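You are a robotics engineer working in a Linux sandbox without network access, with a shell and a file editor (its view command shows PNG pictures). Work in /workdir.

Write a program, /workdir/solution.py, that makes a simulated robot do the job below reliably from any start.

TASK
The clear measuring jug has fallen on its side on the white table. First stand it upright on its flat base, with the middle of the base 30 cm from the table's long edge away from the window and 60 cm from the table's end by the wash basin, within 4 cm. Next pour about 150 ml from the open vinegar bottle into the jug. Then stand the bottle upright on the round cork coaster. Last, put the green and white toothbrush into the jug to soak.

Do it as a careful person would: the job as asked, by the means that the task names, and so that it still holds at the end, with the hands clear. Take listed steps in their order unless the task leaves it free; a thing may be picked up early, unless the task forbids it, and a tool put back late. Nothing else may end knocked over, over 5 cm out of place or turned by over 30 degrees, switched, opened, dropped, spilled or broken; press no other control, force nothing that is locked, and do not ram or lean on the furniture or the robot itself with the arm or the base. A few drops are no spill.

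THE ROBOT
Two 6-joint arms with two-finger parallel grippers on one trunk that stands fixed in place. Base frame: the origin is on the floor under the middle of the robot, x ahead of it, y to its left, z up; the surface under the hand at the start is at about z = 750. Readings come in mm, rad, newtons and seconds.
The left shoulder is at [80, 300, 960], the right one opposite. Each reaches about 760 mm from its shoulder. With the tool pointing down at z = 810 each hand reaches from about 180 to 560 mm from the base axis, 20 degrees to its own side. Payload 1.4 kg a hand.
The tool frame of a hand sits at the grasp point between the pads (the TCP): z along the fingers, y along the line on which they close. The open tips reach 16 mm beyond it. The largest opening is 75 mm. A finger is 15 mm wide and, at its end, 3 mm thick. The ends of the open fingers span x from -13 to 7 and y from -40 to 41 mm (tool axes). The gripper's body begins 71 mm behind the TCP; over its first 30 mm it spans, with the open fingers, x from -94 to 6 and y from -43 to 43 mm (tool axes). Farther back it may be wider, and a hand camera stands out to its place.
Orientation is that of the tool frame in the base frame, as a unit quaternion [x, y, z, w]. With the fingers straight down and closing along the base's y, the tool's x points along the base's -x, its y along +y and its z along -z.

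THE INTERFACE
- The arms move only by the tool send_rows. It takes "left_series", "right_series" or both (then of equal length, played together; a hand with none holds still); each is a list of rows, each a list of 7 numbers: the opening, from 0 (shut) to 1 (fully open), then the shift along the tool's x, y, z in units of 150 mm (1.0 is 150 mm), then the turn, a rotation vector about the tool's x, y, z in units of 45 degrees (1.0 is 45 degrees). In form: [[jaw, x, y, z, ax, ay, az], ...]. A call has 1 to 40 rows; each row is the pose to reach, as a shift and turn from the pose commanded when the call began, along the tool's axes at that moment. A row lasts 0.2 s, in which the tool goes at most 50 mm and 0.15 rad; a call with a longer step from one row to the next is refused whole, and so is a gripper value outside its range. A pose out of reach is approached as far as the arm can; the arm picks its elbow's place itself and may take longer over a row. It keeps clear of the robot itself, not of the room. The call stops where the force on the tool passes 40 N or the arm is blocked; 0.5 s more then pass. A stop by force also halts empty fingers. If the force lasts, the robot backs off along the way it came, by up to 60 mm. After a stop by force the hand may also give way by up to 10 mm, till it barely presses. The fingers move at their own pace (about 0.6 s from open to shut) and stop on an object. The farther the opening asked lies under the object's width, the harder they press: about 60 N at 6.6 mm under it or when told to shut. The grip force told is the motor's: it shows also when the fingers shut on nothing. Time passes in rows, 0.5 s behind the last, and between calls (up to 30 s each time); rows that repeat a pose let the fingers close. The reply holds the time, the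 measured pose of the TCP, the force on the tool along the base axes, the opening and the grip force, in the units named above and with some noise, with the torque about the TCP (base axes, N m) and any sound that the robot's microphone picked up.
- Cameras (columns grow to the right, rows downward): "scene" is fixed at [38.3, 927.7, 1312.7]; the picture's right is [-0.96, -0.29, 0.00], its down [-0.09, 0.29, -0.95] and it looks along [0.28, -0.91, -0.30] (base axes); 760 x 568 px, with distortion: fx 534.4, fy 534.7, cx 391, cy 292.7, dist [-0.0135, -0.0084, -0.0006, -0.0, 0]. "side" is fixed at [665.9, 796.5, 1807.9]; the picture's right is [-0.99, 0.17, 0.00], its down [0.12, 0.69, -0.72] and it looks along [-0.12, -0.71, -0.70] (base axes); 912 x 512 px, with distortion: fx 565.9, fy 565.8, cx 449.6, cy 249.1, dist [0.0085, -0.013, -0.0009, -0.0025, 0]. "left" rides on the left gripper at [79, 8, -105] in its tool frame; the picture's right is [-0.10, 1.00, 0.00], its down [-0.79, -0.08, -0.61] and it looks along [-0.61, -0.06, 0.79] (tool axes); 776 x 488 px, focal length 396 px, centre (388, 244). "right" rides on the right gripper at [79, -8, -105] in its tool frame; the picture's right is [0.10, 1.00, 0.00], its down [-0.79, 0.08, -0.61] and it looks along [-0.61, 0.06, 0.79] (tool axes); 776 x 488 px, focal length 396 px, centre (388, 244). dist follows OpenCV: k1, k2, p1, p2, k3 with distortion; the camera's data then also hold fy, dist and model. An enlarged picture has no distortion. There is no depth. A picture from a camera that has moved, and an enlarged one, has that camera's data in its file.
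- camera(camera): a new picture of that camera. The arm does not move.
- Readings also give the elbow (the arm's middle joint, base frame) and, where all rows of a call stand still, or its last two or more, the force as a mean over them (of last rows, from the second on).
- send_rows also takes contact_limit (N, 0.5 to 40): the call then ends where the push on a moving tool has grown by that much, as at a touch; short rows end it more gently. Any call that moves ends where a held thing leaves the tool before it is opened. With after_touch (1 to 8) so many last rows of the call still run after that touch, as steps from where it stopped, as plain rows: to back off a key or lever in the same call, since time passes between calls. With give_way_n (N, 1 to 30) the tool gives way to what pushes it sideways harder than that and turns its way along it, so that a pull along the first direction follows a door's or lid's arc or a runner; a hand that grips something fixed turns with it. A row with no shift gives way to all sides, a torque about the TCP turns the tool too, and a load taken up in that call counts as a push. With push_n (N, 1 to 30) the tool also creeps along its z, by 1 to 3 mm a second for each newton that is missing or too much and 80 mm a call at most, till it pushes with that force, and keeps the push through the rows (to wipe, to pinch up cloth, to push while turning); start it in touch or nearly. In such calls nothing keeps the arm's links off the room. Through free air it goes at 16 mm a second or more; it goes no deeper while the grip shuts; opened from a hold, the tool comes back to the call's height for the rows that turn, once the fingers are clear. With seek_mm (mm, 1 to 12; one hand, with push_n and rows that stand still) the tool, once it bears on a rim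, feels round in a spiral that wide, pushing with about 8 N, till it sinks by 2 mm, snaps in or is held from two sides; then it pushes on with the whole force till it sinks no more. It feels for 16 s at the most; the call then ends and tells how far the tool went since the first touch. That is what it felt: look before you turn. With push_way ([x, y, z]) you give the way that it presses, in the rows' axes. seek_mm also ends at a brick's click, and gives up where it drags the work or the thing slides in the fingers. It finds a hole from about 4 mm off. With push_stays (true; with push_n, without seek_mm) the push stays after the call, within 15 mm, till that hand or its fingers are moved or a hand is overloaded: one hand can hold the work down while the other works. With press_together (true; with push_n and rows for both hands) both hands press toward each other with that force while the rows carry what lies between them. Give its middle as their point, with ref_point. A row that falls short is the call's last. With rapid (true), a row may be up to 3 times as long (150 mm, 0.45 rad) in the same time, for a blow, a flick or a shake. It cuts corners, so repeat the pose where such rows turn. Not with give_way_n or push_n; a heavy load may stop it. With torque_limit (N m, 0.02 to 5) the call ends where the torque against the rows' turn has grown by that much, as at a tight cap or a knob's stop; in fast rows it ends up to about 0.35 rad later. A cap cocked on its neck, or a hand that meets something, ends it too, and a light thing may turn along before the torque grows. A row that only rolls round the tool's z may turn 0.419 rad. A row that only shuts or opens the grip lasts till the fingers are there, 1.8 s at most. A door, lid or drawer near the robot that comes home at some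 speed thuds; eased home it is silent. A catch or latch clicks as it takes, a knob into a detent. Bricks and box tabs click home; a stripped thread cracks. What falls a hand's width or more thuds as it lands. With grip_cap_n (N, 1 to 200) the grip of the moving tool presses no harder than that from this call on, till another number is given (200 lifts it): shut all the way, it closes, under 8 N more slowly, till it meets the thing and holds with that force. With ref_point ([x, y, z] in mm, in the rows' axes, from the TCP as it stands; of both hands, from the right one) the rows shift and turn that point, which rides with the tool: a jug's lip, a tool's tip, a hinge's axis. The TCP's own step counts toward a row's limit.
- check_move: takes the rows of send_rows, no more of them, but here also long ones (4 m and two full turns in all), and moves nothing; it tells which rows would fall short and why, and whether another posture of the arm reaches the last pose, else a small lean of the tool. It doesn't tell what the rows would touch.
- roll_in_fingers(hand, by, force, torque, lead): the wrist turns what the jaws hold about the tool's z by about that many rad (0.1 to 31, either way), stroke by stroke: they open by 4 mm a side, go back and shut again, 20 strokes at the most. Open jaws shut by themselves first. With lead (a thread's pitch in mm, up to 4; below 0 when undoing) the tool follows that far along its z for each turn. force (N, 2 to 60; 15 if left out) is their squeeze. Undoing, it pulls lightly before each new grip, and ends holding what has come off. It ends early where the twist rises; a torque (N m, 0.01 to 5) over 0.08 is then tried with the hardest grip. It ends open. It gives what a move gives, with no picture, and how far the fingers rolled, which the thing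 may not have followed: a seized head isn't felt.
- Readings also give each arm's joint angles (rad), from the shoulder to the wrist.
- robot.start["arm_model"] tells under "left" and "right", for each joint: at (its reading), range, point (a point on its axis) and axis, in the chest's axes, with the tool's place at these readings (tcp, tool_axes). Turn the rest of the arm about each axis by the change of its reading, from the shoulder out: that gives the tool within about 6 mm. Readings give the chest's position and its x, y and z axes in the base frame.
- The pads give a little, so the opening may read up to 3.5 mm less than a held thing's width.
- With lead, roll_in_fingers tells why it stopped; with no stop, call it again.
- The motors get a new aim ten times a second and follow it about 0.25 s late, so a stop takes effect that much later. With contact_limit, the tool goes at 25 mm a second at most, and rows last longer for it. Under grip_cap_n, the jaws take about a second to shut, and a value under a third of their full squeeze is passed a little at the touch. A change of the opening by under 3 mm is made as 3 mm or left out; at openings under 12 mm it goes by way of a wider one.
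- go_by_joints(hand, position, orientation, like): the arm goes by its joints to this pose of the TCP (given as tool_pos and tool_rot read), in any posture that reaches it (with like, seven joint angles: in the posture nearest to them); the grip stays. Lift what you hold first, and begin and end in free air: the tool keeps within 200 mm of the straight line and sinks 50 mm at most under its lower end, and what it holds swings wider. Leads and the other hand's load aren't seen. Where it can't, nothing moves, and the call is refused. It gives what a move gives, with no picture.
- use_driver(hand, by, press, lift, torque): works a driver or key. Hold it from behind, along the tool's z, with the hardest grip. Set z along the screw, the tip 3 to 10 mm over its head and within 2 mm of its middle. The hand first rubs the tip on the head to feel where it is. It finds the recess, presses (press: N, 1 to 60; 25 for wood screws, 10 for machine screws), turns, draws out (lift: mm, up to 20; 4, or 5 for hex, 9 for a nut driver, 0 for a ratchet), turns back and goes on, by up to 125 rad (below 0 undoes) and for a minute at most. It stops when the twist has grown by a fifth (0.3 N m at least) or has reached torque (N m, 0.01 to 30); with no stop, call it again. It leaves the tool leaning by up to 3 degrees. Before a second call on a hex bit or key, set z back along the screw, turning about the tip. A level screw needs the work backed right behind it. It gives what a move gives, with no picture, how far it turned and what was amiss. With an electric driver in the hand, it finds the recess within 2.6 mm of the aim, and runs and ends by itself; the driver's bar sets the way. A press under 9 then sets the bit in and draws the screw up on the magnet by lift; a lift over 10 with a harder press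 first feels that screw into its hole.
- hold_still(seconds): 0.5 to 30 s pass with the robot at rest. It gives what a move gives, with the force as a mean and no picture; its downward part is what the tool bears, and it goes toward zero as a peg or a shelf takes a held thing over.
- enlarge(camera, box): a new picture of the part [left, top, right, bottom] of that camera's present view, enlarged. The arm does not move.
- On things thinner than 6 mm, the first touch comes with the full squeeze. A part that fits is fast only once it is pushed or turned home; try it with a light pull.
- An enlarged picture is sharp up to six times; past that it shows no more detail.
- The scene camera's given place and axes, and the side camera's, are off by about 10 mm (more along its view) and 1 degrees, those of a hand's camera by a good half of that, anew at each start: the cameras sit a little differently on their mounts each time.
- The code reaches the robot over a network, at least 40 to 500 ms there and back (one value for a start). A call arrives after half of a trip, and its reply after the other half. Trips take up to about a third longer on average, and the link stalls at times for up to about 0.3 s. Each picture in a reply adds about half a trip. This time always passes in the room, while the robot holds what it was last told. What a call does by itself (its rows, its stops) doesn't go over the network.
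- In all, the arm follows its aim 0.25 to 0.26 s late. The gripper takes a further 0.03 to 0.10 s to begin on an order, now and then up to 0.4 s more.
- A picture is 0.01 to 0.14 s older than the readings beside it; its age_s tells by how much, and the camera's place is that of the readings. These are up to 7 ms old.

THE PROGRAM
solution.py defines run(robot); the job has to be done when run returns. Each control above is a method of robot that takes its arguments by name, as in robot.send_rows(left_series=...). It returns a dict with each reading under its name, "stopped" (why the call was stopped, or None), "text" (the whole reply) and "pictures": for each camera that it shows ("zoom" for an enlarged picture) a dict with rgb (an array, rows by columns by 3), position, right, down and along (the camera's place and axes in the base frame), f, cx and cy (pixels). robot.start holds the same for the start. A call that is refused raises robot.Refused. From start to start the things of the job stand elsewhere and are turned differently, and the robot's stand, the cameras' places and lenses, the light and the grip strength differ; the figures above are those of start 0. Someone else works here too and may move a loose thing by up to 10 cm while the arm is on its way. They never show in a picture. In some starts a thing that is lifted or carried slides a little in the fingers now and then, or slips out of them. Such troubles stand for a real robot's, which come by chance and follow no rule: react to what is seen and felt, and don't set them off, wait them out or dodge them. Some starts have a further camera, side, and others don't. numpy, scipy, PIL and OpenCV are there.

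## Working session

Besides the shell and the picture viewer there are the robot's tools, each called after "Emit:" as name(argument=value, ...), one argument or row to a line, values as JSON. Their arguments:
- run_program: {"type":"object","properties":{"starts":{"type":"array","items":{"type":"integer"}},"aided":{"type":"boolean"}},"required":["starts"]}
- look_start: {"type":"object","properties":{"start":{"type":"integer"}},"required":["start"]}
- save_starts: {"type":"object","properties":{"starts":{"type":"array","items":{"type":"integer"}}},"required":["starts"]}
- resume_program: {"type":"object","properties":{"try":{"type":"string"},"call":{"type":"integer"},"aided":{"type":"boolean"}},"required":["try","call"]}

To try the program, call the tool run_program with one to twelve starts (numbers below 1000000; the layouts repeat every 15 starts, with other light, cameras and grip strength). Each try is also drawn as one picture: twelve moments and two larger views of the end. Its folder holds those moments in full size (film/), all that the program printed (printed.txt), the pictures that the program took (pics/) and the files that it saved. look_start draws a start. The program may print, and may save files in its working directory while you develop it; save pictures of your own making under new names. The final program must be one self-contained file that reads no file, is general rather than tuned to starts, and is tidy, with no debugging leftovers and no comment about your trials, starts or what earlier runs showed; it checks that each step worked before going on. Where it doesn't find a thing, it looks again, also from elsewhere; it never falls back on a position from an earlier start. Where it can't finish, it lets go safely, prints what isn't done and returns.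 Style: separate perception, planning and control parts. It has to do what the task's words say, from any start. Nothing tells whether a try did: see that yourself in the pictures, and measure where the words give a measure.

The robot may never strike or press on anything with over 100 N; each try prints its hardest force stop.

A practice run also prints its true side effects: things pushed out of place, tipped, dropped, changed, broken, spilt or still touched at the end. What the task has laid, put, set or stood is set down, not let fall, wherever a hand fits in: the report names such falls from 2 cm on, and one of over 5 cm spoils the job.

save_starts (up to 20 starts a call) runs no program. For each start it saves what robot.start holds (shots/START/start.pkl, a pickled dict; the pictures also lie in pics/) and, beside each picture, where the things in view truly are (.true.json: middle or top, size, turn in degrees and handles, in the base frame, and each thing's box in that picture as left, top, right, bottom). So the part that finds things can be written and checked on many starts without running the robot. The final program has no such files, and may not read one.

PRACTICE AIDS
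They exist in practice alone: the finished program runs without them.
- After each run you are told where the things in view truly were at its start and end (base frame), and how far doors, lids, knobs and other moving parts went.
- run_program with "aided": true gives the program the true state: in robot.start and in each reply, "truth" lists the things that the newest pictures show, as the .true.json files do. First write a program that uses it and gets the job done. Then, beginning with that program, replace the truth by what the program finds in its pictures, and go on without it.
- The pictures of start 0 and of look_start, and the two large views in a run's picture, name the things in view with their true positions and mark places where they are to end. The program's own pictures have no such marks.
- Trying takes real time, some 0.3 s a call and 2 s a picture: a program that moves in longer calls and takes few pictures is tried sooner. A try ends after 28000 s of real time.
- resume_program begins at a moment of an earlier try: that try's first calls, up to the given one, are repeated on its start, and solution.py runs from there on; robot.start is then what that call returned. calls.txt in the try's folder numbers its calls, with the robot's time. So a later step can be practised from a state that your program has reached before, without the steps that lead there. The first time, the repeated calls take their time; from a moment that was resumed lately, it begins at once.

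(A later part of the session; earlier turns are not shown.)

Emit:
run_program(
  starts=[104,45,46,48,49],
  aided=true,
)

```text
start 104: the program ran to its end; ended at 538 s after 229 calls; force stops 0; side effects: none; picture: runs/036_start104/film.png
truly, at the start (base frame, mm): measuring jug middle [423.0, -133.0, 798.0], turned -81.0 degrees; white table top [720.0, -90.0, 750.0], turned -90.0 degrees; vinegar bottle middle [467.0, 200.0, 866.0], turned -47.0 degrees; coaster middle [432.0, 462.0, 753.0], turned 87.0 degrees; old toothbrush middle [304.0, 5.0, 758.0], turned -125.0 degrees; spray bottle middle [515.0, -235.0, 885.0], turned -20.0 degrees; spray bottle trigger middle [480.0, -223.0, 975.0], turned to -0.0 degrees (shut 0.0, open 20.0); lid middle [330.0, 404.0, 759.0], turned -90.0 degrees; dry dropping middle [611.0, 328.0, 752.0], turned -35.0 degrees; blue cold water paddle middle [750.0, 348.0, 950.0], turned to -0.0 degrees (shut 0.0, open 20.0); bar of soap middle [649.0, -70.0, 765.0], turned -90.0 degrees; red hot water paddle middle [754.0, 451.0, 950.0], turned to -0.0 degrees (shut 0.0, open 20.0); drip tray grille middle [782.0, 402.0, 778.0], turned -92.0 degrees; drip tray middle [782.0, 402.0, 768.0], turned -92.0 degrees; dispenser plug middle [670.0, -625.0, 930.0], turned 180.0 degrees
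truly, at the end (base frame, mm): measuring jug middle [508.0, 53.0, 822.0], turned 39.0 degrees; white table top [720.0, -90.0, 750.0], turned -90.0 degrees; vinegar bottle middle [434.0, 463.0, 872.0], turned -8.0 degrees; coaster middle [434.0, 463.0, 753.0], turned 87.0 degrees; old toothbrush middle [497.0, 54.0, 838.0], turned -98.0 degrees; spray bottle trigger middle [480.0, -223.0, 975.0], turned to -0.0 degrees (shut 0.0, open 20.0); spray bottle middle [515.0, -235.0, 885.0], turned -20.0 degrees
truly, parts that move: spray bottle trigger turns from 0 (shut) to 20 (open) degrees: -0 at the start, -0 to -0 on the way, -0 at the end; blue cold water paddle turns from 0 (shut) to 20 (open) degrees: -0 at the start, -0 to -0 on the way, -0 at the end; red hot water paddle turns from 0 (shut) to 20 (open) degrees: -0 at the start, -0 to -0 on the way, -0 at the end
The jug holds about 158 ml.

start 45: the program ran to its end; ended at 517 s after 225 calls; force stops 0; side effects: none; picture: runs/036_start45/film.png
truly, at the start (base frame, mm): measuring jug middle [423.0, -133.0, 798.0], turned -81.0 degrees; white table top [720.0, -90.0, 750.0], turned -90.0 degrees; vinegar bottle middle [300.0, 162.0, 866.0], turned -118.0 degrees; coaster middle [383.0, 290.0, 753.0], turned -91.0 degrees; old toothbrush middle [299.0, -124.0, 758.0], turned 55.0 degrees; spray bottle middle [435.0, -370.0, 885.0], turned -20.0 degrees; lid middle [250.0, 270.0, 759.0], turned -90.0 degrees; dry dropping middle [611.0, 328.0, 752.0], turned -35.0 degrees; blue cold water paddle middle [750.0, 348.0, 950.0], turned to -0.0 degrees (shut 0.0, open 20.0); red hot water paddle middle [754.0, 451.0, 950.0], turned to -0.0 degrees (shut 0.0, open 20.0);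 drip tray grille middle [782.0, 402.0, 778.0], turned -92.0 degrees; drip tray middle [782.0, 402.0, 768.0], turned -92.0 degrees; bar of soap middle [649.0, -70.0, 765.0], turned -90.0 degrees
truly, at the end (base frame, mm): measuring jug middle [517.0, 46.0, 822.0], turned -19.0 degrees; white table top [720.0, -90.0, 750.0], turned -90.0 degrees; vinegar bottle middle [383.0, 293.0, 872.0], turned -141.0 degrees; coaster middle [384.0, 292.0, 753.0], turned -91.0 degrees; old toothbrush middle [509.0, 43.0, 838.0], turned 121.0 degrees; spray bottle trigger middle [400.0, -358.0, 975.0], turned to -0.0 degrees (shut 0.0, open 20.0); spray bottle middle [435.0, -370.0, 885.0], turned -20.0 degrees; lid middle [250.0, 270.0, 759.0], turned -90.0 degrees
truly, parts that move: blue cold water paddle turns from 0 (shut) to 20 (open) degrees: -0 at the start, -0 to -0 on the way, -0 at the end; red hot water paddle turns from 0 (shut) to 20 (open) degrees: -0 at the start, -0 to -0 on the way, -0 at the end; spray bottle trigger turns from 0 (shut) to 20 (open) degrees: -0 at the start, -0 to -0 on the way, -0 at the end
  STOP stopped in row 17 (right hand): the arm was blocked; the commanded pose is now the measured one 2
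  STOP stopped in row 23 (right hand): the arm was blocked; the commanded pose is now the measured one 69
The jug holds about 144 ml.

start 46: the program ran to its end; ended at 514 s after 228 calls; force stops 0; side effects: none; picture: runs/036_start46/film.png
truly, at the start (base frame, mm): measuring jug middle [466.0, -180.0, 803.0], turned -88.0 degrees; white table top [770.0, -140.0, 750.0], turned -90.0 degrees; vinegar bottle middle [405.0, 126.0, 866.0], turned 117.0 degrees; coaster middle [455.0, 314.0, 753.0], turned -161.0 degrees; old toothbrush middle [394.0, -237.0, 758.0], turned -99.0 degrees; lid middle [414.0, 220.0, 759.0], turned -90.0 degrees; spray bottle trigger middle [565.0, -408.0, 975.0], turned to -0.0 degrees (shut 0.0, open 20.0); spray bottle middle [600.0, -420.0, 885.0], turned -20.0 degrees; dry dropping middle [661.0, 278.0, 752.0], turned -35.0 degrees; bar of soap middle [699.0, -120.0, 765.0], turned -90.0 degrees; blue cold water paddle middle [800.0, 298.0, 950.0], turned to -0.0 degrees (shut 0.0, open 20.0); red hot water paddle middle [804.0, 401.0, 950.0], turned to -0.0 degrees (shut 0.0, open 20.0)
truly, at the end (base frame, mm): measuring jug middle [561.0, -11.0, 822.0], turned -61.0 degrees; white table top [770.0, -140.0, 750.0], turned -90.0 degrees; vinegar bottle middle [455.0, 314.0, 872.0], turned 155.0 degrees; coaster middle [457.0, 314.0, 753.0], turned -161.0 degrees; old toothbrush middle [563.0, 5.0, 838.0], turned -160.0 degrees; spray bottle trigger middle [565.0, -408.0, 975.0], turned to -0.0 degrees (shut 0.0, open 20.0)
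truly, parts that move: spray bottle trigger turns from 0 (shut) to 20 (open) degrees: -0 at the start, -0 to -0 on the way, -0 at the end; blue cold water paddle turns from 0 (shut) to 20 (open) degrees: -0 at the start, -0 to -0 on the way, -0 at the end; red hot water paddle turns from 0 (shut) to 20 (open) degrees: -0 at the start, -0 to -0 on the way, -0 at the end
The jug holds about 154 ml.

start 48: the program ran to its end; ended at 732 s after 274 calls; force stops 0; side effects: jug was dropped, not set down; picture: runs/036_start48/film.png
truly, at the start (base frame, mm): measuring jug middle [375.0, -128.0, 798.0], turned -82.0 degrees; white table top [670.0, -90.0, 750.0], turned -90.0 degrees; vinegar bottle middle [310.0, 162.0, 866.0], turned 109.0 degrees; coaster middle [460.0, 278.0, 753.0], turned 171.0 degrees; old toothbrush middle [382.0, -175.0, 758.0], turned 6.0 degrees; spray bottle trigger middle [430.0, -309.0, 975.0], turned to -0.0 degrees (shut 0.0, open 20.0); spray bottle middle [465.0, -321.0, 885.0], turned -20.0 degrees; lid middle [280.0, 319.0, 759.0], turned -90.0 degrees; dry dropping middle [561.0, 328.0, 752.0], turned -35.0 degrees; bar of soap middle [599.0, -70.0, 765.0], turned -90.0 degrees; blue cold water paddle middle [700.0, 348.0, 950.0], turned to -0.0 degrees (shut 0.0, open 20.0); dry dropping middle [600.0, -24.0, 751.0], turned -110.0 degrees; red hot water paddle middle [704.0, 451.0, 950.0], turned to -0.0 degrees (shut 0.0, open 20.0); drip tray grille middle [732.0, 402.0, 778.0], turned -92.0 degrees; drip tray middle [732.0, 402.0, 768.0], turned -92.0 degrees; dry dropping middle [727.0, 470.0, 1135.0], turned -39.0 degrees
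truly, at the end (base frame, mm): measuring jug middle [613.0, -173.0, 798.0], turned -83.0 degrees; white table top [670.0, -90.0, 750.0], turned -90.0 degrees; vinegar bottle middle [310.0, 162.0, 866.0], turned 109.0 degrees; coaster middle [460.0, 278.0, 753.0], turned 171.0 degrees; old toothbrush middle [382.0, -197.0, 758.0], turned 5.0 degrees; spray bottle trigger middle [430.0, -309.0, 975.0], turned to -0.0 degrees (shut 0.0, open 20.0); spray bottle middle [465.0, -321.0, 885.0], turned -20.0 degrees; dry dropping middle [727.0, 470.0, 1135.0], turned -39.0 degrees; lid middle [280.0, 319.0, 759.0], turned -90.0 degrees
truly, parts that move: spray bottle trigger turns from 0 (shut) to 20 (open) degrees: -0 at the start, -0 to -0 on the way, -0 at the end; blue cold water paddle turns from 0 (shut) to 20 (open) degrees: -0 at the start, -0 to -0 on the way, -0 at the end; red hot water paddle turns from 0 (shut) to 20 (open) degrees: -0 at the start, -0 to -0 on the way, -0 at the end
  STOP stopped in row 16 (left hand): the held thing left the tool; the commanded pose is now the measured one 186
Trouble: the left arm was stopped: stopped in row 16 (left hand): the held thing left the tool; the commanded pose is now the measured one
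Trouble: no hand can take the jug as it lies
Trouble: no hand can take the jug as it lies
Trouble: no hand can take the jug as it lies
Trouble: no hand can take the jug as it lies
Trouble: the jug is not in the hand
Trouble: no hand can take the jug as it lies
Not done: the jug is not in its place
Not done: the vinegar is not poured
Not done: the bottle is not on the coaster
Not done: the toothbrush is not in the jug
The jug holds about 0 ml.

start 49: the program ran to its end; ended at 752 s after 326 calls; force stops 0; side effects: none; picture: runs/036_start49/film.png
truly, at the start (base frame, mm): measuring jug middle [423.0, -83.0, 798.0], turned -81.0 degrees; white table top [720.0, -40.0, 750.0], turned -90.0 degrees; vinegar bottle middle [446.0, 303.0, 866.0], turned -60.0 degrees; coaster middle [535.0, 468.0, 753.0], turned -92.0 degrees; old toothbrush middle [269.0, -183.0, 758.0], turned 80.0 degrees; spray bottle middle [515.0, -246.0, 885.0], turned -20.0 degrees; spray bottle trigger middle [480.0, -234.0, 975.0], turned to -0.0 degrees (shut 0.0, open 20.0); lid middle [330.0, 394.0, 759.0], turned -90.0 degrees; dry dropping middle [611.0, 378.0, 752.0], turned -35.0 degrees; dispenser plug middle [670.0, -575.0, 930.0], turned 180.0 degrees; bar of soap middle [649.0, -20.0, 765.0], turned -90.0 degrees
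truly, at the end (base frame, mm): measuring jug middle [485.0, 96.0, 822.0], turned -160.0 degrees; white table top [720.0, -40.0, 750.0], turned -90.0 degrees; vinegar bottle middle [544.0, 464.0, 872.0], turned -50.0 degrees; coaster middle [541.0, 469.0, 753.0], turned -93.0 degrees; old toothbrush middle [493.0, 87.0, 836.0], turned 99.0 degrees; spray bottle trigger middle [480.0, -234.0, 975.0], turned to -0.0 degrees (shut 0.0, open 20.0); spray bottle middle [515.0, -246.0, 885.0], turned -20.0 degrees; lid middle [330.0, 394.0, 759.0], turned -90.0 degrees
truly, parts that move: spray bottle trigger turns from 0 (shut) to 20 (open) degrees: -0 at the start, -0 to -0 on the way, -0 at the end; blue cold water paddle turns from 0 (shut) to 20 (open) degrees: -0 at the start, -0 to -0 on the way, -0 at the end; red hot water paddle turns from 0 (shut) to 20 (open) degrees: -0 at the start, -0 to -0 on the way, -0 at the end
Trouble: the jug is no longer where it was
The jug holds about 150 ml.
```

```bash
cd /workdir; ls; ls runs | tail -12; ls runs/036_start48; wc -l src/*.py
```

```text
__pycache__
build.sh
dev
pics
runs
shots
solution.py
src
start0
view
032_start101
032_start102
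032_start103
032_start104
033_start102
034_start102
035_start102
036_start104
036_start45
036_start46
036_start48
036_start49
calls.txt
cp_107.pkl
cp_126.pkl
cp_168.pkl
cp_186.pkl
cp_273.pkl
cp_56.pkl
cp_89.pkl
film
film.png
log.txt
pics
printed.txt
sends.pkl
solution.py
truth.pkl
views
   231 src/a_geometry.py
   349 src/b_perception.py
   375 src/b_things.py
    61 src/b_vinegar.py
   319 src/c_planning.py
   299 src/c_plans.py
   240 src/d_control.py
   546 src/e_job.py
     7 src/f_run.py
  2427 total
```

```bash
cd /workdir; cat runs/036_start48/log.txt | cut -c1-220 | head -120; cat runs/036_start48/printed.txt | tail -20
```

```text
  found jug [ 442. -107.  799.] 15 0.42
  found bottle [310. 157. 750.] 15 0.52
  found coaster [460. 275. 750.] 15 0.39
  found sprayer [ 460. -332.  750.] 15 False
== stand_jug: call 56, t 106, cpu 36, mem 388
  plans jug [1.05, -1.0]
  move 0.6 load 0.00
  recheck jug [-0.7  2.2  0. ] 0.6 0.62
  lead -0.185
  move 2.0 load 0.00
  recheck jug [ 0.1 -1.1  0. ] 0.67 0.59
  lead -0.148
  move 0.4 load 0.00
  hold jug False [-1.  1.  2.] [ 4. -0. -1.] 0.44 3.6
  STOP stopped in row 16 (left hand): the held thing left the tool; the commanded pose is now the measured one 186
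Trouble: the left arm was stopped: stopped in row 16 (left hand): the held thing left the tool; the commanded pose is now the measured one
  hold jug False [-8.  0. -4.] [-2. -1.  1.] 0.22 0.0
  found jug [565. -58. 795.] 2 0.1
  found bottle [309. 158. 750.] 3 0.36
  found coaster [459. 274. 750.] 2 0.48
== stand_jug: call 89, t 208, cpu 49, mem 388
  plans jug [-1.0, -1.0]
Trouble: no hand can take the jug as it lies
  found jug [ 533. -168.  798.] 2 0.17
  found bottle [310. 159. 750.] 2 0.46
  found coaster [460. 272. 750.] 4 0.45
== stand_jug: call 107, t 253, cpu 58, mem 388
  plans jug [-1.0, -1.0]
Trouble: no hand can take the jug as it lies
  found jug [ 533. -167.  799.] 2 0.38
  found bottle [310. 158. 749.] 3 0.48
  found coaster [460. 273. 750.] 2 0.34
== stand_jug: call 126, t 301, cpu 68, mem 388
  plans jug [-1.0, -1.0]
Trouble: no hand can take the jug as it lies
  found jug [ 459. -335.  750.] 7 0.18
  found bottle [309. 158. 750.] 4 0.36
  found coaster [461. 274. 750.] 2 0.38
== stand_jug: call 168, t 426, cpu 108, mem 388
  plans jug [-1.0, -1.0]
Trouble: no hand can take the jug as it lies
  found jug [ 689. -167.  800.] 2 0.23
  found bottle [309. 158. 751.] 2 0.37
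  found coaster [461. 274. 750.] 2 0.37
== stand_jug: call 186, t 467, cpu 117, mem 388
  plans jug [1.3, 1.09]
  move 1.3 load 0.00
  recheck jug [-6.5  9.7  0. ] 0.31 0.68
  lead -0.131
  move 3.8 0.8 load 0.00
  recheck jug [-0.8  1.   0. ] 0.3 0.7
  lead -0.032
  move 2.7 2.2 3.1 2.0 load 0.00
  hold jug False [ 9.  4. -1.] [-4.  0.  4.] 0.12 0.0
Trouble: the jug is not in the hand
  found jug [ 425. -290.  805.] 3 0.09
== stand_jug: call 273, t 723, cpu 211, mem 429
  plans jug [-1.0, -1.0]
Trouble: no hand can take the jug as it lies
== finish: call 273, t 723, cpu 211, mem 429
Not done: the jug is not in its place
Not done: the vinegar is not poured
Not done: the bottle is not on the coaster
Not done: the toothbrush is not in the jug
The jug holds about 0 ml.
  STOP stopped in row 16 (left hand): the held thing left the tool; the commanded pose is now the measured one 186
Trouble: the left arm was stopped: stopped in row 16 (left hand): the held thing left the tool; the commanded pose is now the measured one
Trouble: no hand can take the jug as it lies
Trouble: no hand can take the jug as it lies
Trouble: no hand can take the jug as it lies
Trouble: no hand can take the jug as it lies
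Trouble: the jug is not in the hand
Trouble: no hand can take the jug as it lies
Not done: the jug is not in its place
Not done: the vinegar is not poured
Not done: the bottle is not on the coaster
Not done: the toothbrush is not in the jug
The jug holds about 0 ml.
```

View /workdir/runs/036_start48/film.png

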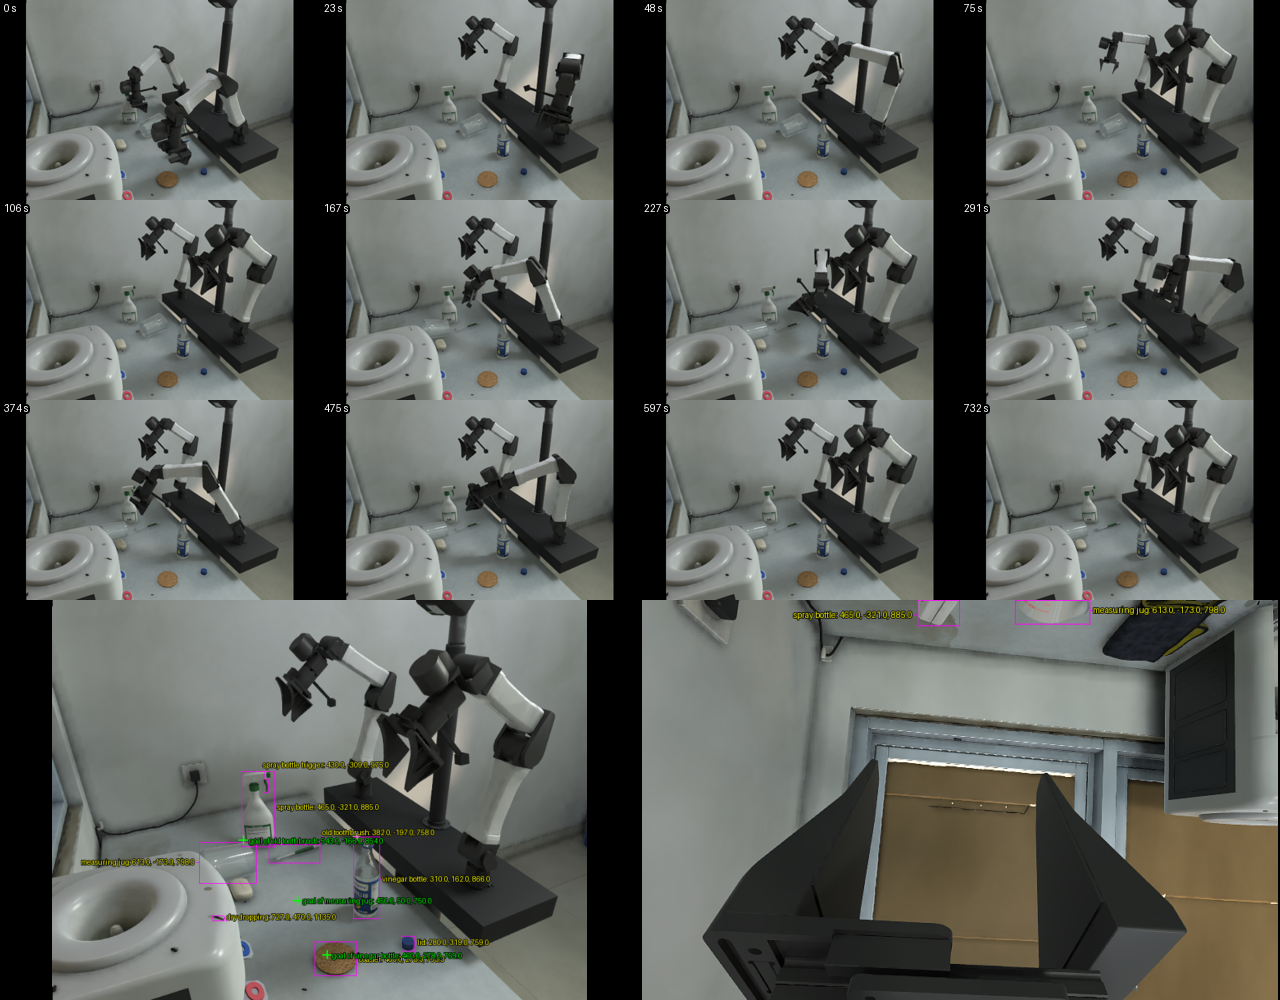

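```bash
cd /workdir; cat src/a_geometry.py src/c_planning.py
```

```text
"""Stand the measuring jug up, pour vinegar into it, put the bottle on the coaster, soak the toothbrush.

Lengths are in mm, angles in rad, poses are 4 x 4 matrices in the base frame.
The parts are: geometry and shapes, perception, planning, control, and the job itself.
"""
import collections
import contextlib
import copy
import functools
import itertools

import cv2
import numpy as np
from scipy.spatial import cKDTree
from scipy.spatial.transform import Rotation

# ======================================================================================
# Geometry and shapes
# ======================================================================================

TABLE_Z = 750.0
UP = np.array([0.0, 0.0, 1.0])
SIDES = ("left", "right")
JOINTS = [0, 1, 3, 4, 5, 6]          # the third of the seven readings is a fixed joint
STIFFNESS = np.array([80, 80, 80, 10, 10, 10.0])      # of the joints, in N m per rad
MAX_OPENING = 75.0
FROM_LONG_EDGE, FROM_END, AMOUNT_ML = 300.0, 600.0, 150.0


def unit(v):
    v = np.asarray(v, float)
    return v / (np.linalg.norm(v, axis=-1, keepdims=True) + 1e-12)


def turn(vector):
    """Rotation matrices of rotation vectors."""
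    vector = np.asarray(vector, float)
    return Rotation.from_rotvec(vector.reshape(-1, 3)).as_matrix().reshape(vector.shape + (3,))


def turn_of(matrix):
    """Rotation vectors of rotation matrices or poses."""
    return Rotation.from_matrix(matrix[..., :3, :3].reshape(-1, 3, 3)).as_rotvec().reshape(matrix.shape[:-2] + (3,))


def about(axis, angle):
    """Rotation matrices about the x (0), y (1) or z (2) axis."""
    angle = np.asarray(angle, float)
    i, j = (axis + 1) % 3, (axis + 2) % 3
    R = np.zeros(angle.shape + (3, 3))
    R[..., axis, axis] = 1
    R[..., i, i] = R[..., j, j] = np.cos(angle)
    R[..., j, i] = np.sin(angle)
    R[..., i, j] = -np.sin(angle)
    return R


def pose(R=np.eye(3), p=(0, 0, 0)):
    R, p = np.asarray(R, float), np.asarray(p, float)
    T = np.zeros(np.broadcast_shapes(R.shape[:-2], p.shape[:-1]) + (4, 4))
    T[..., :3, :3], T[..., :3, 3], T[..., 3, 3] = R, p, 1
    return T


def shift(p):
    return pose(p=p)


def inverse(T):
    R = np.swapaxes(T[..., :3, :3], -1, -2)
    return pose(R, -(R @ T[..., :3, 3:])[..., 0])


def apply(T, points):
    """Points (..., n, 3) moved by poses (..., 4, 4)."""
    return np.asarray(points, float) @ np.swapaxes(T[..., :3, :3], -1, -2) + T[..., None, :3, 3]


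def tool_axes(z, y):
    """The tool's orientation with the fingers along z, closing along y."""
    z, y = np.broadcast_arrays(unit(z), unit(y))
    return np.stack([np.cross(y, z), y, z], -1)


def heading(angle):
    angle = np.asarray(angle, float)
    return np.stack([np.cos(angle), np.sin(angle), np.zeros_like(angle)], -1)


def between(A, B, count):
    """Poses on the straight way from A to B, both included."""
    s = np.linspace(0, 1, count)[:, None]
    R = A[:3, :3] @ turn(s * turn_of(inverse(A) @ B))
    return pose(R, A[:3, 3] + s * (B[:3, 3] - A[:3, 3]))


def tilt_of(T):
    return np.arccos(np.clip(T[..., 2, 2], -1, 1))


def is_upright(T):
    return tilt_of(T) < 0.3


def distance(A, B):
    return np.linalg.norm(A[..., :3, 3] - B[..., :3, 3], axis=-1)


def circle(radius, z, count=24):
    return heading(np.linspace(0, 2 * np.pi, count, endpoint=False)) * radius + [0, 0, z]


def lathe(heights, radii, step):
    """Points about one step apart on a surface of revolution."""
    levels = np.linspace(heights[0], heights[-1], int((heights[-1] - heights[0]) / step) + 2)
    rings = [(np.interp(z, heights, radii), z) for z in levels]
    return np.vstack([circle(r, z, max(4, int(2 * np.pi * r / step) + 1)) for r, z in rings])


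class Jug:
    """Frame: origin in the middle of the base, z toward the mouth, x toward the handle."""
    HEIGHT, BASE_RADIUS, RIM_RADIUS, WALL, FLOOR, SPOUT = 145.0, 50.0, 60.0, 1.8, 4.7, 12.0
    TAPER = (RIM_RADIUS - BASE_RADIUS) / HEIGHT
    SCALE = (-1.9, 15.2, 31.6, 47.2), (0, 125, 250, 375)        # the marks' heights over the floor, and their ml
    HANDLE = np.array([[58, 0, 129], [78, 0, 130], [91, 0, 126], [96, 0, 112], [93, 0, 70], [90, 0, 28.0]])
    HANDLE_HALF = np.array([4.5, 9.0, 4.5])

    @classmethod
    def radius(cls, z):
        return cls.BASE_RADIUS + cls.TAPER * z

    @classmethod
    def points(cls, step=8.0):
        body = lathe([0, cls.HEIGHT], [cls.BASE_RADIUS, cls.RIM_RADIUS], step)
        bar = np.vstack([np.linspace(a, b, int(np.linalg.norm(b - a) / step) + 2)
                         for a, b in zip(cls.HANDLE[:-1], cls.HANDLE[1:])])
        side = [0, cls.HANDLE_HALF[1], 0]
        return np.vstack([body, bar + side, bar - side, [[-cls.RIM_RADIUS - cls.SPOUT, 0, cls.HEIGHT]]])


class Bottle:
    """Frame: origin in the middle of the base, z toward the mouth."""
    HEIGHTS, RADII = [0, 130, 143, 180, 200, 233], [33, 33, 31, 18, 15, 15]
    HEIGHT, RADIUS, RING_Z, RING_RADIUS, LIP_RADIUS, LABEL = 233.0, 32.7, 214.0, 16.0, 13.0, (16.0, 123.0)

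    @classmethod
    def points(cls, step=8.0):
        return lathe(cls.HEIGHTS, cls.RADII, step)


class Brush:
    """Frame: origin in the middle of its length on the line of its handle, x toward the head."""
    HALF, GREEN, AXIS_Z = 95.0, (-67.0, -3.0), 5.0
    GRIP = np.array([np.mean(GREEN), 0, 0])
    STATIONS, RADII = [-95, -70, -5, 15, 55, 68, 95], [5, 7, 6, 4, 3.5, 6, 6]

    @classmethod
    def points(cls, step=8.0):
        return lathe([-cls.HALF, cls.HALF], [5, 5], step)[:, [2, 0, 1]]


class Sprayer:
    """Frame: origin in the middle of the base, the nozzle toward -x."""
    HEIGHT = 275.0
    GREEN = np.array([[-51, 0, 260], [-49, 0, 248], [-42, 0, 225], [-38, 0, 208], [2, 0, 212], [2, 0, 202.0]])

    @classmethod
    def points(cls, step=8.0):
        body = lathe([0, 125, 190], [47, 47, 24], step) * [1, 0.7, 1]
        head = np.array(list(itertools.product(np.arange(-60, 54, step), (-14, 14), np.arange(196, 276, step))))
        return np.vstack([body, head])


class Coaster:
    """Frame: origin in the middle of its underside."""
    RADIUS, HEIGHT = 50.0, 6.0

    @classmethod
    def points(cls, step=8.0):
        return lathe([cls.HEIGHT - 1, cls.HEIGHT], [cls.RADIUS, cls.RADIUS], step)


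class Kinematics:
    """One arm: a yaw, three pitch joints, a wrist yaw and a roll."""

    def __init__(self, model, chest):
        q = np.array(model["at"])[JOINTS]
        point, axis = np.array(model["point"])[JOINTS] + chest, np.array(model["axis"])[JOINTS]
        self.low, self.high = np.array(model["range"])[JOINTS].T
        self.sign = np.sign(axis[0, 2])
        self.base = np.array([point[0, 0], point[0, 1], point[1, 2]])
        forearm = point[3] - point[2]
        wrist = point[4] + axis[4] * ((point[5] - point[4]) @ axis[4])
        self.bend = np.arctan2(np.hypot(*forearm[:2]), forearm[2]) - q[1] - q[2]
        self.links = [np.linalg.norm(v) for v in (point[1] - self.base, point[2] - point[1], forearm, wrist - point[3])]
        self.tip = np.array(model["tool_axes"]) @ (np.array(model["tcp"]) + chest - wrist)

    def chain(self, q):
        """The shoulder, elbow, forearm's end and wrist (..., 4, 3), the wrist link's axes, and the tool's pose."""
        q = np.asarray(q, float)
        yaw, pitch = self.sign * q[..., 0], q[..., 1] + q[..., 2] + q[..., 3]
        slope = np.stack([np.full_like(yaw, np.pi / 2), q[..., 1], q[..., 1] + q[..., 2] + self.bend, pitch], -1)
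        steps = np.sin(slope)[..., None] * heading(yaw)[..., None, :] + np.cos(slope)[..., None] * UP
        points = self.base + np.cumsum(steps * np.array(self.links)[:, None], axis=-2)
        link = about(2, yaw) @ about(1, pitch)
        R = link @ about(0, self.sign * (q[..., 4] - np.pi / 2)) @ about(2, self.sign * q[..., 5])
        return points, link, pose(R, points[..., 3, :] + R @ self.tip)

    def forward(self, q):
        return self.chain(q)[2]

    def inverse(self, T):
        """Joint angles for tool poses, and how far they stay from any limit (below 0: out of reach)."""
        shoulder, upper, fore, last = self.links
        wrist = T[..., :3, 3] - T[..., :3, :3] @ self.tip - self.base
        yaw = np.arctan2(wrist[..., 1], wrist[..., 0])
        R = about(2, -yaw) @ T[..., :3, :3]
        pitch = np.mod(np.arctan2(R[..., 0, 2], R[..., 2, 2]) + np.pi / 2, 2 * np.pi) - np.pi / 2
        out = np.hypot(wrist[..., 0], wrist[..., 1]) - shoulder - last * np.sin(pitch)
        high = wrist[..., 2] - last * np.cos(pitch)
        elbow = np.arccos(np.clip((out ** 2 + high ** 2 - upper ** 2 - fore ** 2) / (2 * upper * fore), -1, 1))
        lift = np.arctan2(out, high) - np.arctan2(fore * np.sin(elbow), upper + fore * np.cos(elbow))
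        q = np.stack([self.sign * yaw, lift, elbow - self.bend, pitch - lift - elbow + self.bend,
                      np.pi / 2 - self.sign * np.arcsin(np.clip(R[..., 1, 2], -1, 1)),
                      self.sign * np.arctan2(R[..., 1, 0], R[..., 1, 1])], -1)
        return q, self.slack(q)

    def slack(self, q):
        return np.minimum(np.minimum(q - self.low, self.high - q).min(-1), q[..., 2] + self.bend - 0.3)


# ======================================================================================
# Planning
# ======================================================================================

STAND = np.array([[-110, -470, 790], [150, 470, 857.0]])       # the plate that carries the arms
MAST = np.array([[-40, 0, 850], [-40, 0, 1700.0]])
JOINT_SLACK = 0.07
CLUTTER = 8.0                                                   # added to the table, for the low things on it
SAG_PER_KG, MOST_SAG = 90.0, 79.0                               # with more sag the robot takes the arm as blocked
PARKED = np.array([0, -0.3, 1.3, 1.3, np.pi / 2, 0])


def hand_spheres(side, opening):
    """Spheres (x, y, z, radius) that cover a hand, in its tool frame; the fingers come first."""
    levels = [(11, 3, (2, -4)), (0, 4, (2, -9)), (-14, 5, (1, -10, -20)), (-28, 7, (0, -16, -32)),
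              (-43, 9, (-2, -20, -37, -54)), (-58, 11, (-4, -24, -44, -64, -84))]
    fingers = [(x, s * (opening / 2 + r), z, r) for s in (-1, 1) for z, r, xs in levels for x in xs]
    plate = [(x, y, -77, 15) for x in (-82, -63, -44, -25, -6) for y in (-31, -10, 10, 31)]
    motors = [(-44, 0, z, 34) for z in (-105, -135, -165, -180)] + [(-83, 0, -97, 16)]
    y = 8 if side == "left" else -8
    camera = [(x, y, -120, 10) for x in (0, 18, 36, 54)] + [(80, y, -119, 21)]
    return np.array(fingers + plate + motors + camera, float)


FINGER_SPHERES = 38


def arm_spheres(kinematics, hand, q):
    """Centres (..., n, 3) and radii of spheres over the hand, the wrist and the two long links."""
    points, link, T = kinematics.chain(q)
    shoulder, elbow, end, wrist = np.moveaxis(points, -2, 0)
    links = [(wrist - 70 * link[..., 0], 46), (wrist + 40 * link[..., 0], 30), (end, 46)]
    links += [(elbow + s * (end - elbow), 44) for s in (0.8, 0.6, 0.4, 0.2)] + [(elbow, 56)]
    links += [(shoulder + s * (elbow - shoulder), 40) for s in (0.8, 0.6, 0.4, 0.2)]
    centres = np.concatenate([apply(T, hand[:, :3]), np.stack([c for c, _ in links], -2)], -2)
    return centres, np.r_[hand[:, 3], [r for _, r in links]]


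def skin(centres, radii):
    """Points on the surfaces of spheres."""
    directions = unit([v for v in itertools.product((-1, 0, 1), repeat=3) if any(v)])
    return (centres[..., None, :] + radii[:, None, None] * directions).reshape(-1, 3)


def with_sag(points, kg):
    """Points on an arm, and where the robot takes them to be: a loaded arm hangs below its command."""
    return np.vstack([points, points + SAG_PER_KG * kg * UP]) if abs(kg) > 0.1 else points


def segment_distance(points, a, b):
    a, b = a[..., None, :], b[..., None, :]
    s = np.clip(((points - a) * (b - a)).sum(-1) / ((b - a) ** 2).sum(-1), 0, 1)
    return np.linalg.norm(points - a - s[..., None] * (b - a), axis=-1)


class Space:
    """The free space of one arm, with what it holds, among the things on the table and the other arm."""

    def __init__(self, arm, other, other_q, clouds, limits, opening, load=None, kg=0.0):
        self.kinematics, self.limits, self.other_shoulder, self.kg = arm.kinematics, limits, other.kinematics.base, kg
        self.hand = hand_spheres(arm.side, opening)
        self.own, self.roll_sign = len(self.hand), 0
        if load is not None:
            self.hand = np.vstack([self.hand, np.c_[load, np.zeros(len(load))]])
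        self.tree = cKDTree(np.vstack(list(clouds) + [[[0, 0, -1000]]]))
        self.other_spheres = arm_spheres(other.kinematics, hand_spheres(other.side, MAX_OPENING), other_q)
        centres, radii = self.other_spheres
        column = other.kinematics.base + [[10, 0, 0], [0, 0, -60]]
        self.other = cKDTree(with_sag(skin(np.vstack([centres, column]), np.r_[radii, 55, 55]), other.load - kg))

    def rolled(self, sign):
        """This space with the wrist rolled to one side only: camera uppermost, it cannot change sides while level."""
        space = copy.copy(self)
        space.roll_sign = sign
        return space

    def clearance(self, q, low=0.0, enough=60.0):
        """The least gap to anything, up to enough; the table counts as lower by low for fingers and load."""
        q = np.asarray(q, float)
        centres, radii = arm_spheres(self.kinematics, self.hand, q)
        held = len(self.hand)
        height = centres[..., 2] - TABLE_Z - CLUTTER
        height[..., :FINGER_SPHERES] += low
        height[..., self.own:held] += low
        gap = np.minimum(height, (self.limits[:, 3] - centres @ self.limits[:, :3].T).min(-1))
        outside = np.maximum(STAND[0] - centres, centres - STAND[1])
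        gap = np.minimum(gap, np.linalg.norm(np.maximum(outside, 0), axis=-1))
        gap = np.minimum(gap, segment_distance(centres, *MAST) - 45)
        for tree, extra in ((self.tree, 0), (self.other, 20)):
            gap = np.minimum(gap, tree.query(centres, distance_upper_bound=enough + 75)[0] - extra)
        gap = (gap - radii).min(-1)

        shoulder, elbow, end, _ = np.moveaxis(self.kinematics.chain(q)[0], -2, 0)
        base = self.kinematics.base
        near, size = centres[..., :held + 3, :], radii[:held + 3]
        own = np.minimum(segment_distance(near, base + [10, 0, 0], base - [0, 0, 100]) - 48,
                         segment_distance(near, shoulder, elbow) - 30) - size
        front = np.r_[:FINGER_SPHERES, self.own - 5:held]
        fore = segment_distance(centres[..., front, :], elbow, end) - 30 - radii[front]
        return np.minimum(np.minimum(gap, enough), np.minimum(own.min(-1), fore.min(-1)) + 10)

    def sag(self, q):
        """By how much the load draws the tool below its command."""
        points, link, T = self.kinematics.chain(q)
        levers = ((T[..., None, :3, 3] - points[..., :3, :]) * np.cross(link[..., None, :, 1], UP)).sum(-1)
        return 9.81e-3 * self.kg * (levers ** 2 / STIFFNESS[1:4]).sum(-1)

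    def solve(self, T):
        """Joint angles for tool poses, and whether they are within easy reach."""
        q, slack = self.kinematics.inverse(T)
        return q, slack > JOINT_SLACK

    def rate(self, poses, low=0.0, wanted=30.0):
        """How easily the tool goes through each series of poses (..., n, 4, 4): 1 is with ease, below 0 not at all."""
        q, slack = self.kinematics.inverse(poses)
        slack = slack.min(-1) - JOINT_SLACK
        smooth = np.abs(np.diff(q, axis=-2)).max((-1, -2)) < 0.45
        rating = np.where(smooth & (q[..., 0, 5] * self.roll_sign >= 0), np.minimum(slack / 0.3, 1), -1.0)
        rating = np.min([rating, np.sin(q[..., 4]).min(-1) / 0.35, (MOST_SAG - self.sag(q).max(-1)) / 14], axis=0)
        for part in np.array_split(np.flatnonzero(rating > 0), 1 + rating.size // 400):
            if len(part):
                gap = self.clearance(q.reshape(-1, *q.shape[-2:])[part], low, wanted).min(-1)
                rating.flat[part] = np.minimum(rating.flat[part], (gap - 4) / (wanted - 4))
        return rating

    def roominess(self, tools, enough=130.0):
        """From 0.6 to 1, by how far the hand stays from the things: each is best come at from its open side."""
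        gaps = self.tree.query(apply(tools, self.hand[:self.own:4, :3]), distance_upper_bound=enough)[0]
        return 0.6 + 0.4 * np.minimum(gaps.min(-1) / enough, 1)

    def levelled(self, q, up):
        """Postures near q in which the tool's direction up is plumb."""
        T = self.kinematics.forward(q)
        now = T[..., :3, :3] @ up
        T[..., :3, :3] = turn(unit(np.cross(now, UP)) * np.arccos(np.clip(now[..., 2:], -1, 1))) @ T[..., :3, :3]
        return self.kinematics.inverse(T)

    def leg(self, a, b, up=None):
        """Postures from a to b, or None where they leave the arm's reach."""
        q = np.linspace(a, b, int(np.abs(b - a).max() / 0.04) + 3)
        if up is None:
            return q
        q, slack = self.levelled(q, up)
        least = min(JOINT_SLACK / 2, slack[0], slack[-1])
        return q if slack.min() >= least and np.abs(np.diff(q, axis=0)).max() < 0.2 else None

    def is_free(self, q, ends, margin):
        """Whether postures keep the margin; near the ends (posture, gap) that gap is enough."""
        if q is None:
            return False
        need = np.min([np.minimum(margin, gap - 2 + 20 * np.abs(q - end).max(-1)) for end, gap in ends], axis=0)
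        return all((self.clearance(q[part], enough=margin + 1) >= need[part]).all()
                   for part in (slice(3, None, 6), slice(None)) if len(q[part]))

    def route(self, start, goal, up=None, margin=25.0, tries=500):
        """A free path of postures, by a tree grown from both ends and then cut short; None if there is none."""
        ends = [(q, max(float(self.clearance(q)), -5.0)) for q in (start, goal)]

        def free(a, b):
            return self.is_free(self.leg(a, b, up), ends, margin)

        corners = [start, goal] if free(start, goal) else self.search(start, goal, up, margin, tries, free)
        if corners is None:
            return None
        path, i = [], 0
        while i < len(corners) - 1:
            j = next(j for j in range(len(corners) - 1, i, -1) if j == i + 1 or free(corners[i], corners[j]))
            path.append(self.leg(corners[i], corners[j], up))
            i = j
        return np.vstack(path)

    def search(self, start, goal, up, margin, tries, free):
        rng = np.random.default_rng(0)
        count = 12 * tries
        spread = np.linspace(0.15, 0.9, count)[:, None]
        via = start + rng.uniform(0, 1, (count, 1)) * (goal - start) + spread * rng.normal(size=(count, 6))
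        slack = self.kinematics.slack(via)
        if up is not None:
            via, slack = self.levelled(via, up)
        via = via[slack > JOINT_SLACK][:3 * tries]
        via = via[self.clearance(via) > margin + 5][:tries]
        length = np.linalg.norm(via - start, axis=1) + np.linalg.norm(via - goal, axis=1)
        trees = [[[start]], [[goal]]]
        for q in via[np.argsort(length)]:
            ways = []
            for tree in trees:
                nearest = sorted(tree, key=lambda way: np.linalg.norm(way[-1] - q))[:2]
                options = [tree[0]] + [way for way in nearest if way is not tree[0]]
                way = next((way for way in options if free(way[-1], q)), None)
                if way is not None:
                    tree.append(way + [q])
                    ways.append(tree[-1])
            if len(ways) == 2:
                return ways[0] + ways[1][-2::-1]
        return None


def in_frame(points):
    """Whether points, given in a hand camera's axes, are in its picture and clear of the open fingers."""
    depth = np.maximum(points[..., 2], 1)
    x, y = np.abs(points[..., 0]) / depth, points[..., 1] / depth
    return (x < 0.9) & (-0.56 < y) & (y < 0.36) & ~((y > -0.16) & (0.2 < x) & (x < 0.52 + 1.05 * y))


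def viewing_postures(space, mount, now, points, eye, count=10000):
    """Free postures, best first, whose camera shows the points from about the eye, or else from farther round them."""
    rng, middle = np.random.default_rng(1), points.mean(0)
    offset = rng.normal(size=(count, 3)) * np.geomspace(12, 200, count)[:, None]
    swing = rng.normal(size=count) * rng.permutation(np.geomspace(0.03, 1.2, count))
    eyes = middle + about(2, swing) @ (eye - middle) + offset
    aim = np.c_[rng.normal(0, 0.15, count), rng.normal(-0.24, 0.1, count), np.ones(count)]
    R = tool_axes(middle - eyes, np.cross(middle - eyes, rng.normal(size=(count, 3))))
    cameras = pose(R @ np.swapaxes(tool_axes(aim, np.cross(aim, [1, 0, 0])), 1, 2), eyes)
    q, ok = space.solve(cameras @ inverse(mount))
    framed = in_frame(apply(inverse(cameras), points))
    cost = np.linalg.norm(offset, axis=1) / 50 + 2.5 * np.abs(swing)
    cost += 2 * np.linalg.norm(aim[:, :2] - [0, -0.24], axis=1) + 10 * (1 - framed.mean(1))
    cost += 3 * np.maximum(0, np.abs(q[:, 4] - np.pi / 2) - 1.0) + 0.3 * np.linalg.norm(q - now, axis=1)
    order, found = np.flatnonzero(ok)[np.argsort(cost[ok])], []
    centres, radii = (part[space.other_spheres[1] > 12] for part in space.other_spheres)
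    for part in np.array_split(order, 1 + len(order) // 300):
        if not len(part) or len(found) > 20 and cost[part[0]] > np.sort(cost[found])[20]:
            break
        part = part[space.clearance(q[part], enough=36.0) > 35]
        hidden = (segment_distance(centres, cameras[part, None, :3, 3], points[None]) < radii).any(-1)
        cost[part] += 10 * (framed[part] & hidden).mean(1)
        found += list(part)
    return q[sorted(found, key=lambda k: cost[k])]


def way_up(space, tool, height):
    """Poses that raise the tool as far as the arm can, a little aslant where that keeps it clearer of the things."""
    ways = np.vstack([[0, 0, 0], circle(0.4, 0, 8)]) + UP
    poses = shift(ways[:, None] * np.linspace(0, height, 17)[:, None]) @ tool
    q, slack = space.kinematics.inverse(poses)
    reached = np.cumprod(slack >= np.minimum(JOINT_SLACK / 2, slack[:, :1]), axis=1) > 0
    gaps = space.clearance(q[:, 1:], low=100, enough=25)
    gaps = gaps + np.minimum.accumulate(gaps, axis=1)
    best = (((gaps + 20) * reached[:, 1:]).mean(1) + 3 * (np.arange(len(ways)) == 0)).argmax()
    return poses[best, reached[best]]


class Scene:
    """Where the table and the things on it were last seen."""
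    SHAPES = {"jug": Jug, "bottle": Bottle, "brush": Brush, "sprayer": Sprayer, "coaster": Coaster}
    TALL = ("jug", "bottle", "sprayer")
    TOLERANCES = {"jug": (22.0, 33.0), "bottle": (16.0, 28.0)}       # for their places: at first, and once accepted

    def __init__(self):
        self.corner, self.poses, self.vinegar = None, {}, 0.0
        self.sought = dict.fromkeys(self.SHAPES)      # things to be looked for, with the place where each last was
        self.accepted = set()                         # things that are not to be set anew for a few mm

    def __getitem__(self, name):
        return self.poses.get(name)

    def __setitem__(self, name, T):
        if T is not None:
            self.poses[name] = T
            self.sought.pop(name, None)

    def doubt(self, *names):
        """These things are likely where they were, but have to be seen again."""
        self.sought.update({name: self[name][:3, 3] for name in names if name in self.poses})

    def lose(self, name):
        self.doubt(name)
        self.poses.pop(name, None)

    def lost_tall(self):
        return [name for name in self.TALL if name in self.sought and name not in self.poses]

    @property
    def jug_place(self):
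        return apply(self.corner, [[FROM_LONG_EDGE, -FROM_END, 0]])[0]

    def area(self, near=None, reach=190.0):
        """The bounds in x and in y of the part of the table that is worked on, or of its part round a place."""
        bounds = np.array(WORK_AREA)
        if self.corner is not None:
            bounds[0], bounds[1, 1] = self.corner[0, 3] + np.array([10, WORK_DEPTH]), self.corner[1, 3] - 10
        if near is None:
            return bounds
        return np.clip(np.clip(near[:2], *bounds.T)[:, None] + [-reach, reach], bounds[:, :1], bounds[:, 1:])

    def clouds(self, without=()):
        return [apply(T, self.SHAPES[name].points()) for name, T in self.poses.items() if name not in without]

    def ceiling(self, name, near):
        """A layer of points as high as a thing, over where it may stand."""
        return area_grid(TABLE_Z + self.SHAPES[name].HEIGHT, 25.0, self.area(near, 140.0)).reshape(-1, 3)

    def limits(self):
        """Half spaces that keep the arms off the dispenser, the basin and the wall."""
        if self.corner is None:
            return np.array([[1, 0, 0, 660], [0, 1, 0, 800], [0, -1, 0, 560.0]])
        across, along, corner = self.corner[:3, 0], self.corner[:3, 1], self.corner[:3, 3]
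        return np.array([[*across, across @ corner + WORK_DEPTH],
                         [*along, along @ corner + 150],
                         [*-along, 1250 - along @ corner]])

    def stands_at(self, name, place):
        T, tolerance = self[name], self.TOLERANCES[name][name in self.accepted]
        return T is not None and is_upright(T) and np.hypot(*(T[:3, 3] - place)[:2]) < tolerance

    def jug_in_place(self):
        return self.corner is not None and self.stands_at("jug", self.jug_place)

    def bottle_on_coaster(self):
        return self["coaster"] is not None and self.stands_at("bottle", self["coaster"][:3, 3])

    def brush_in_jug(self):
        jug, brush = self["jug"], self["brush"]
        if jug is None or brush is None or not is_upright(jug):
            return False
        x, y, z = apply(inverse(jug) @ brush, [[Brush.HALF, 0, 0]])[0]
        return np.hypot(x, y) < Jug.BASE_RADIUS and z < 25 and abs(brush[2, 0]) > 0.5
```

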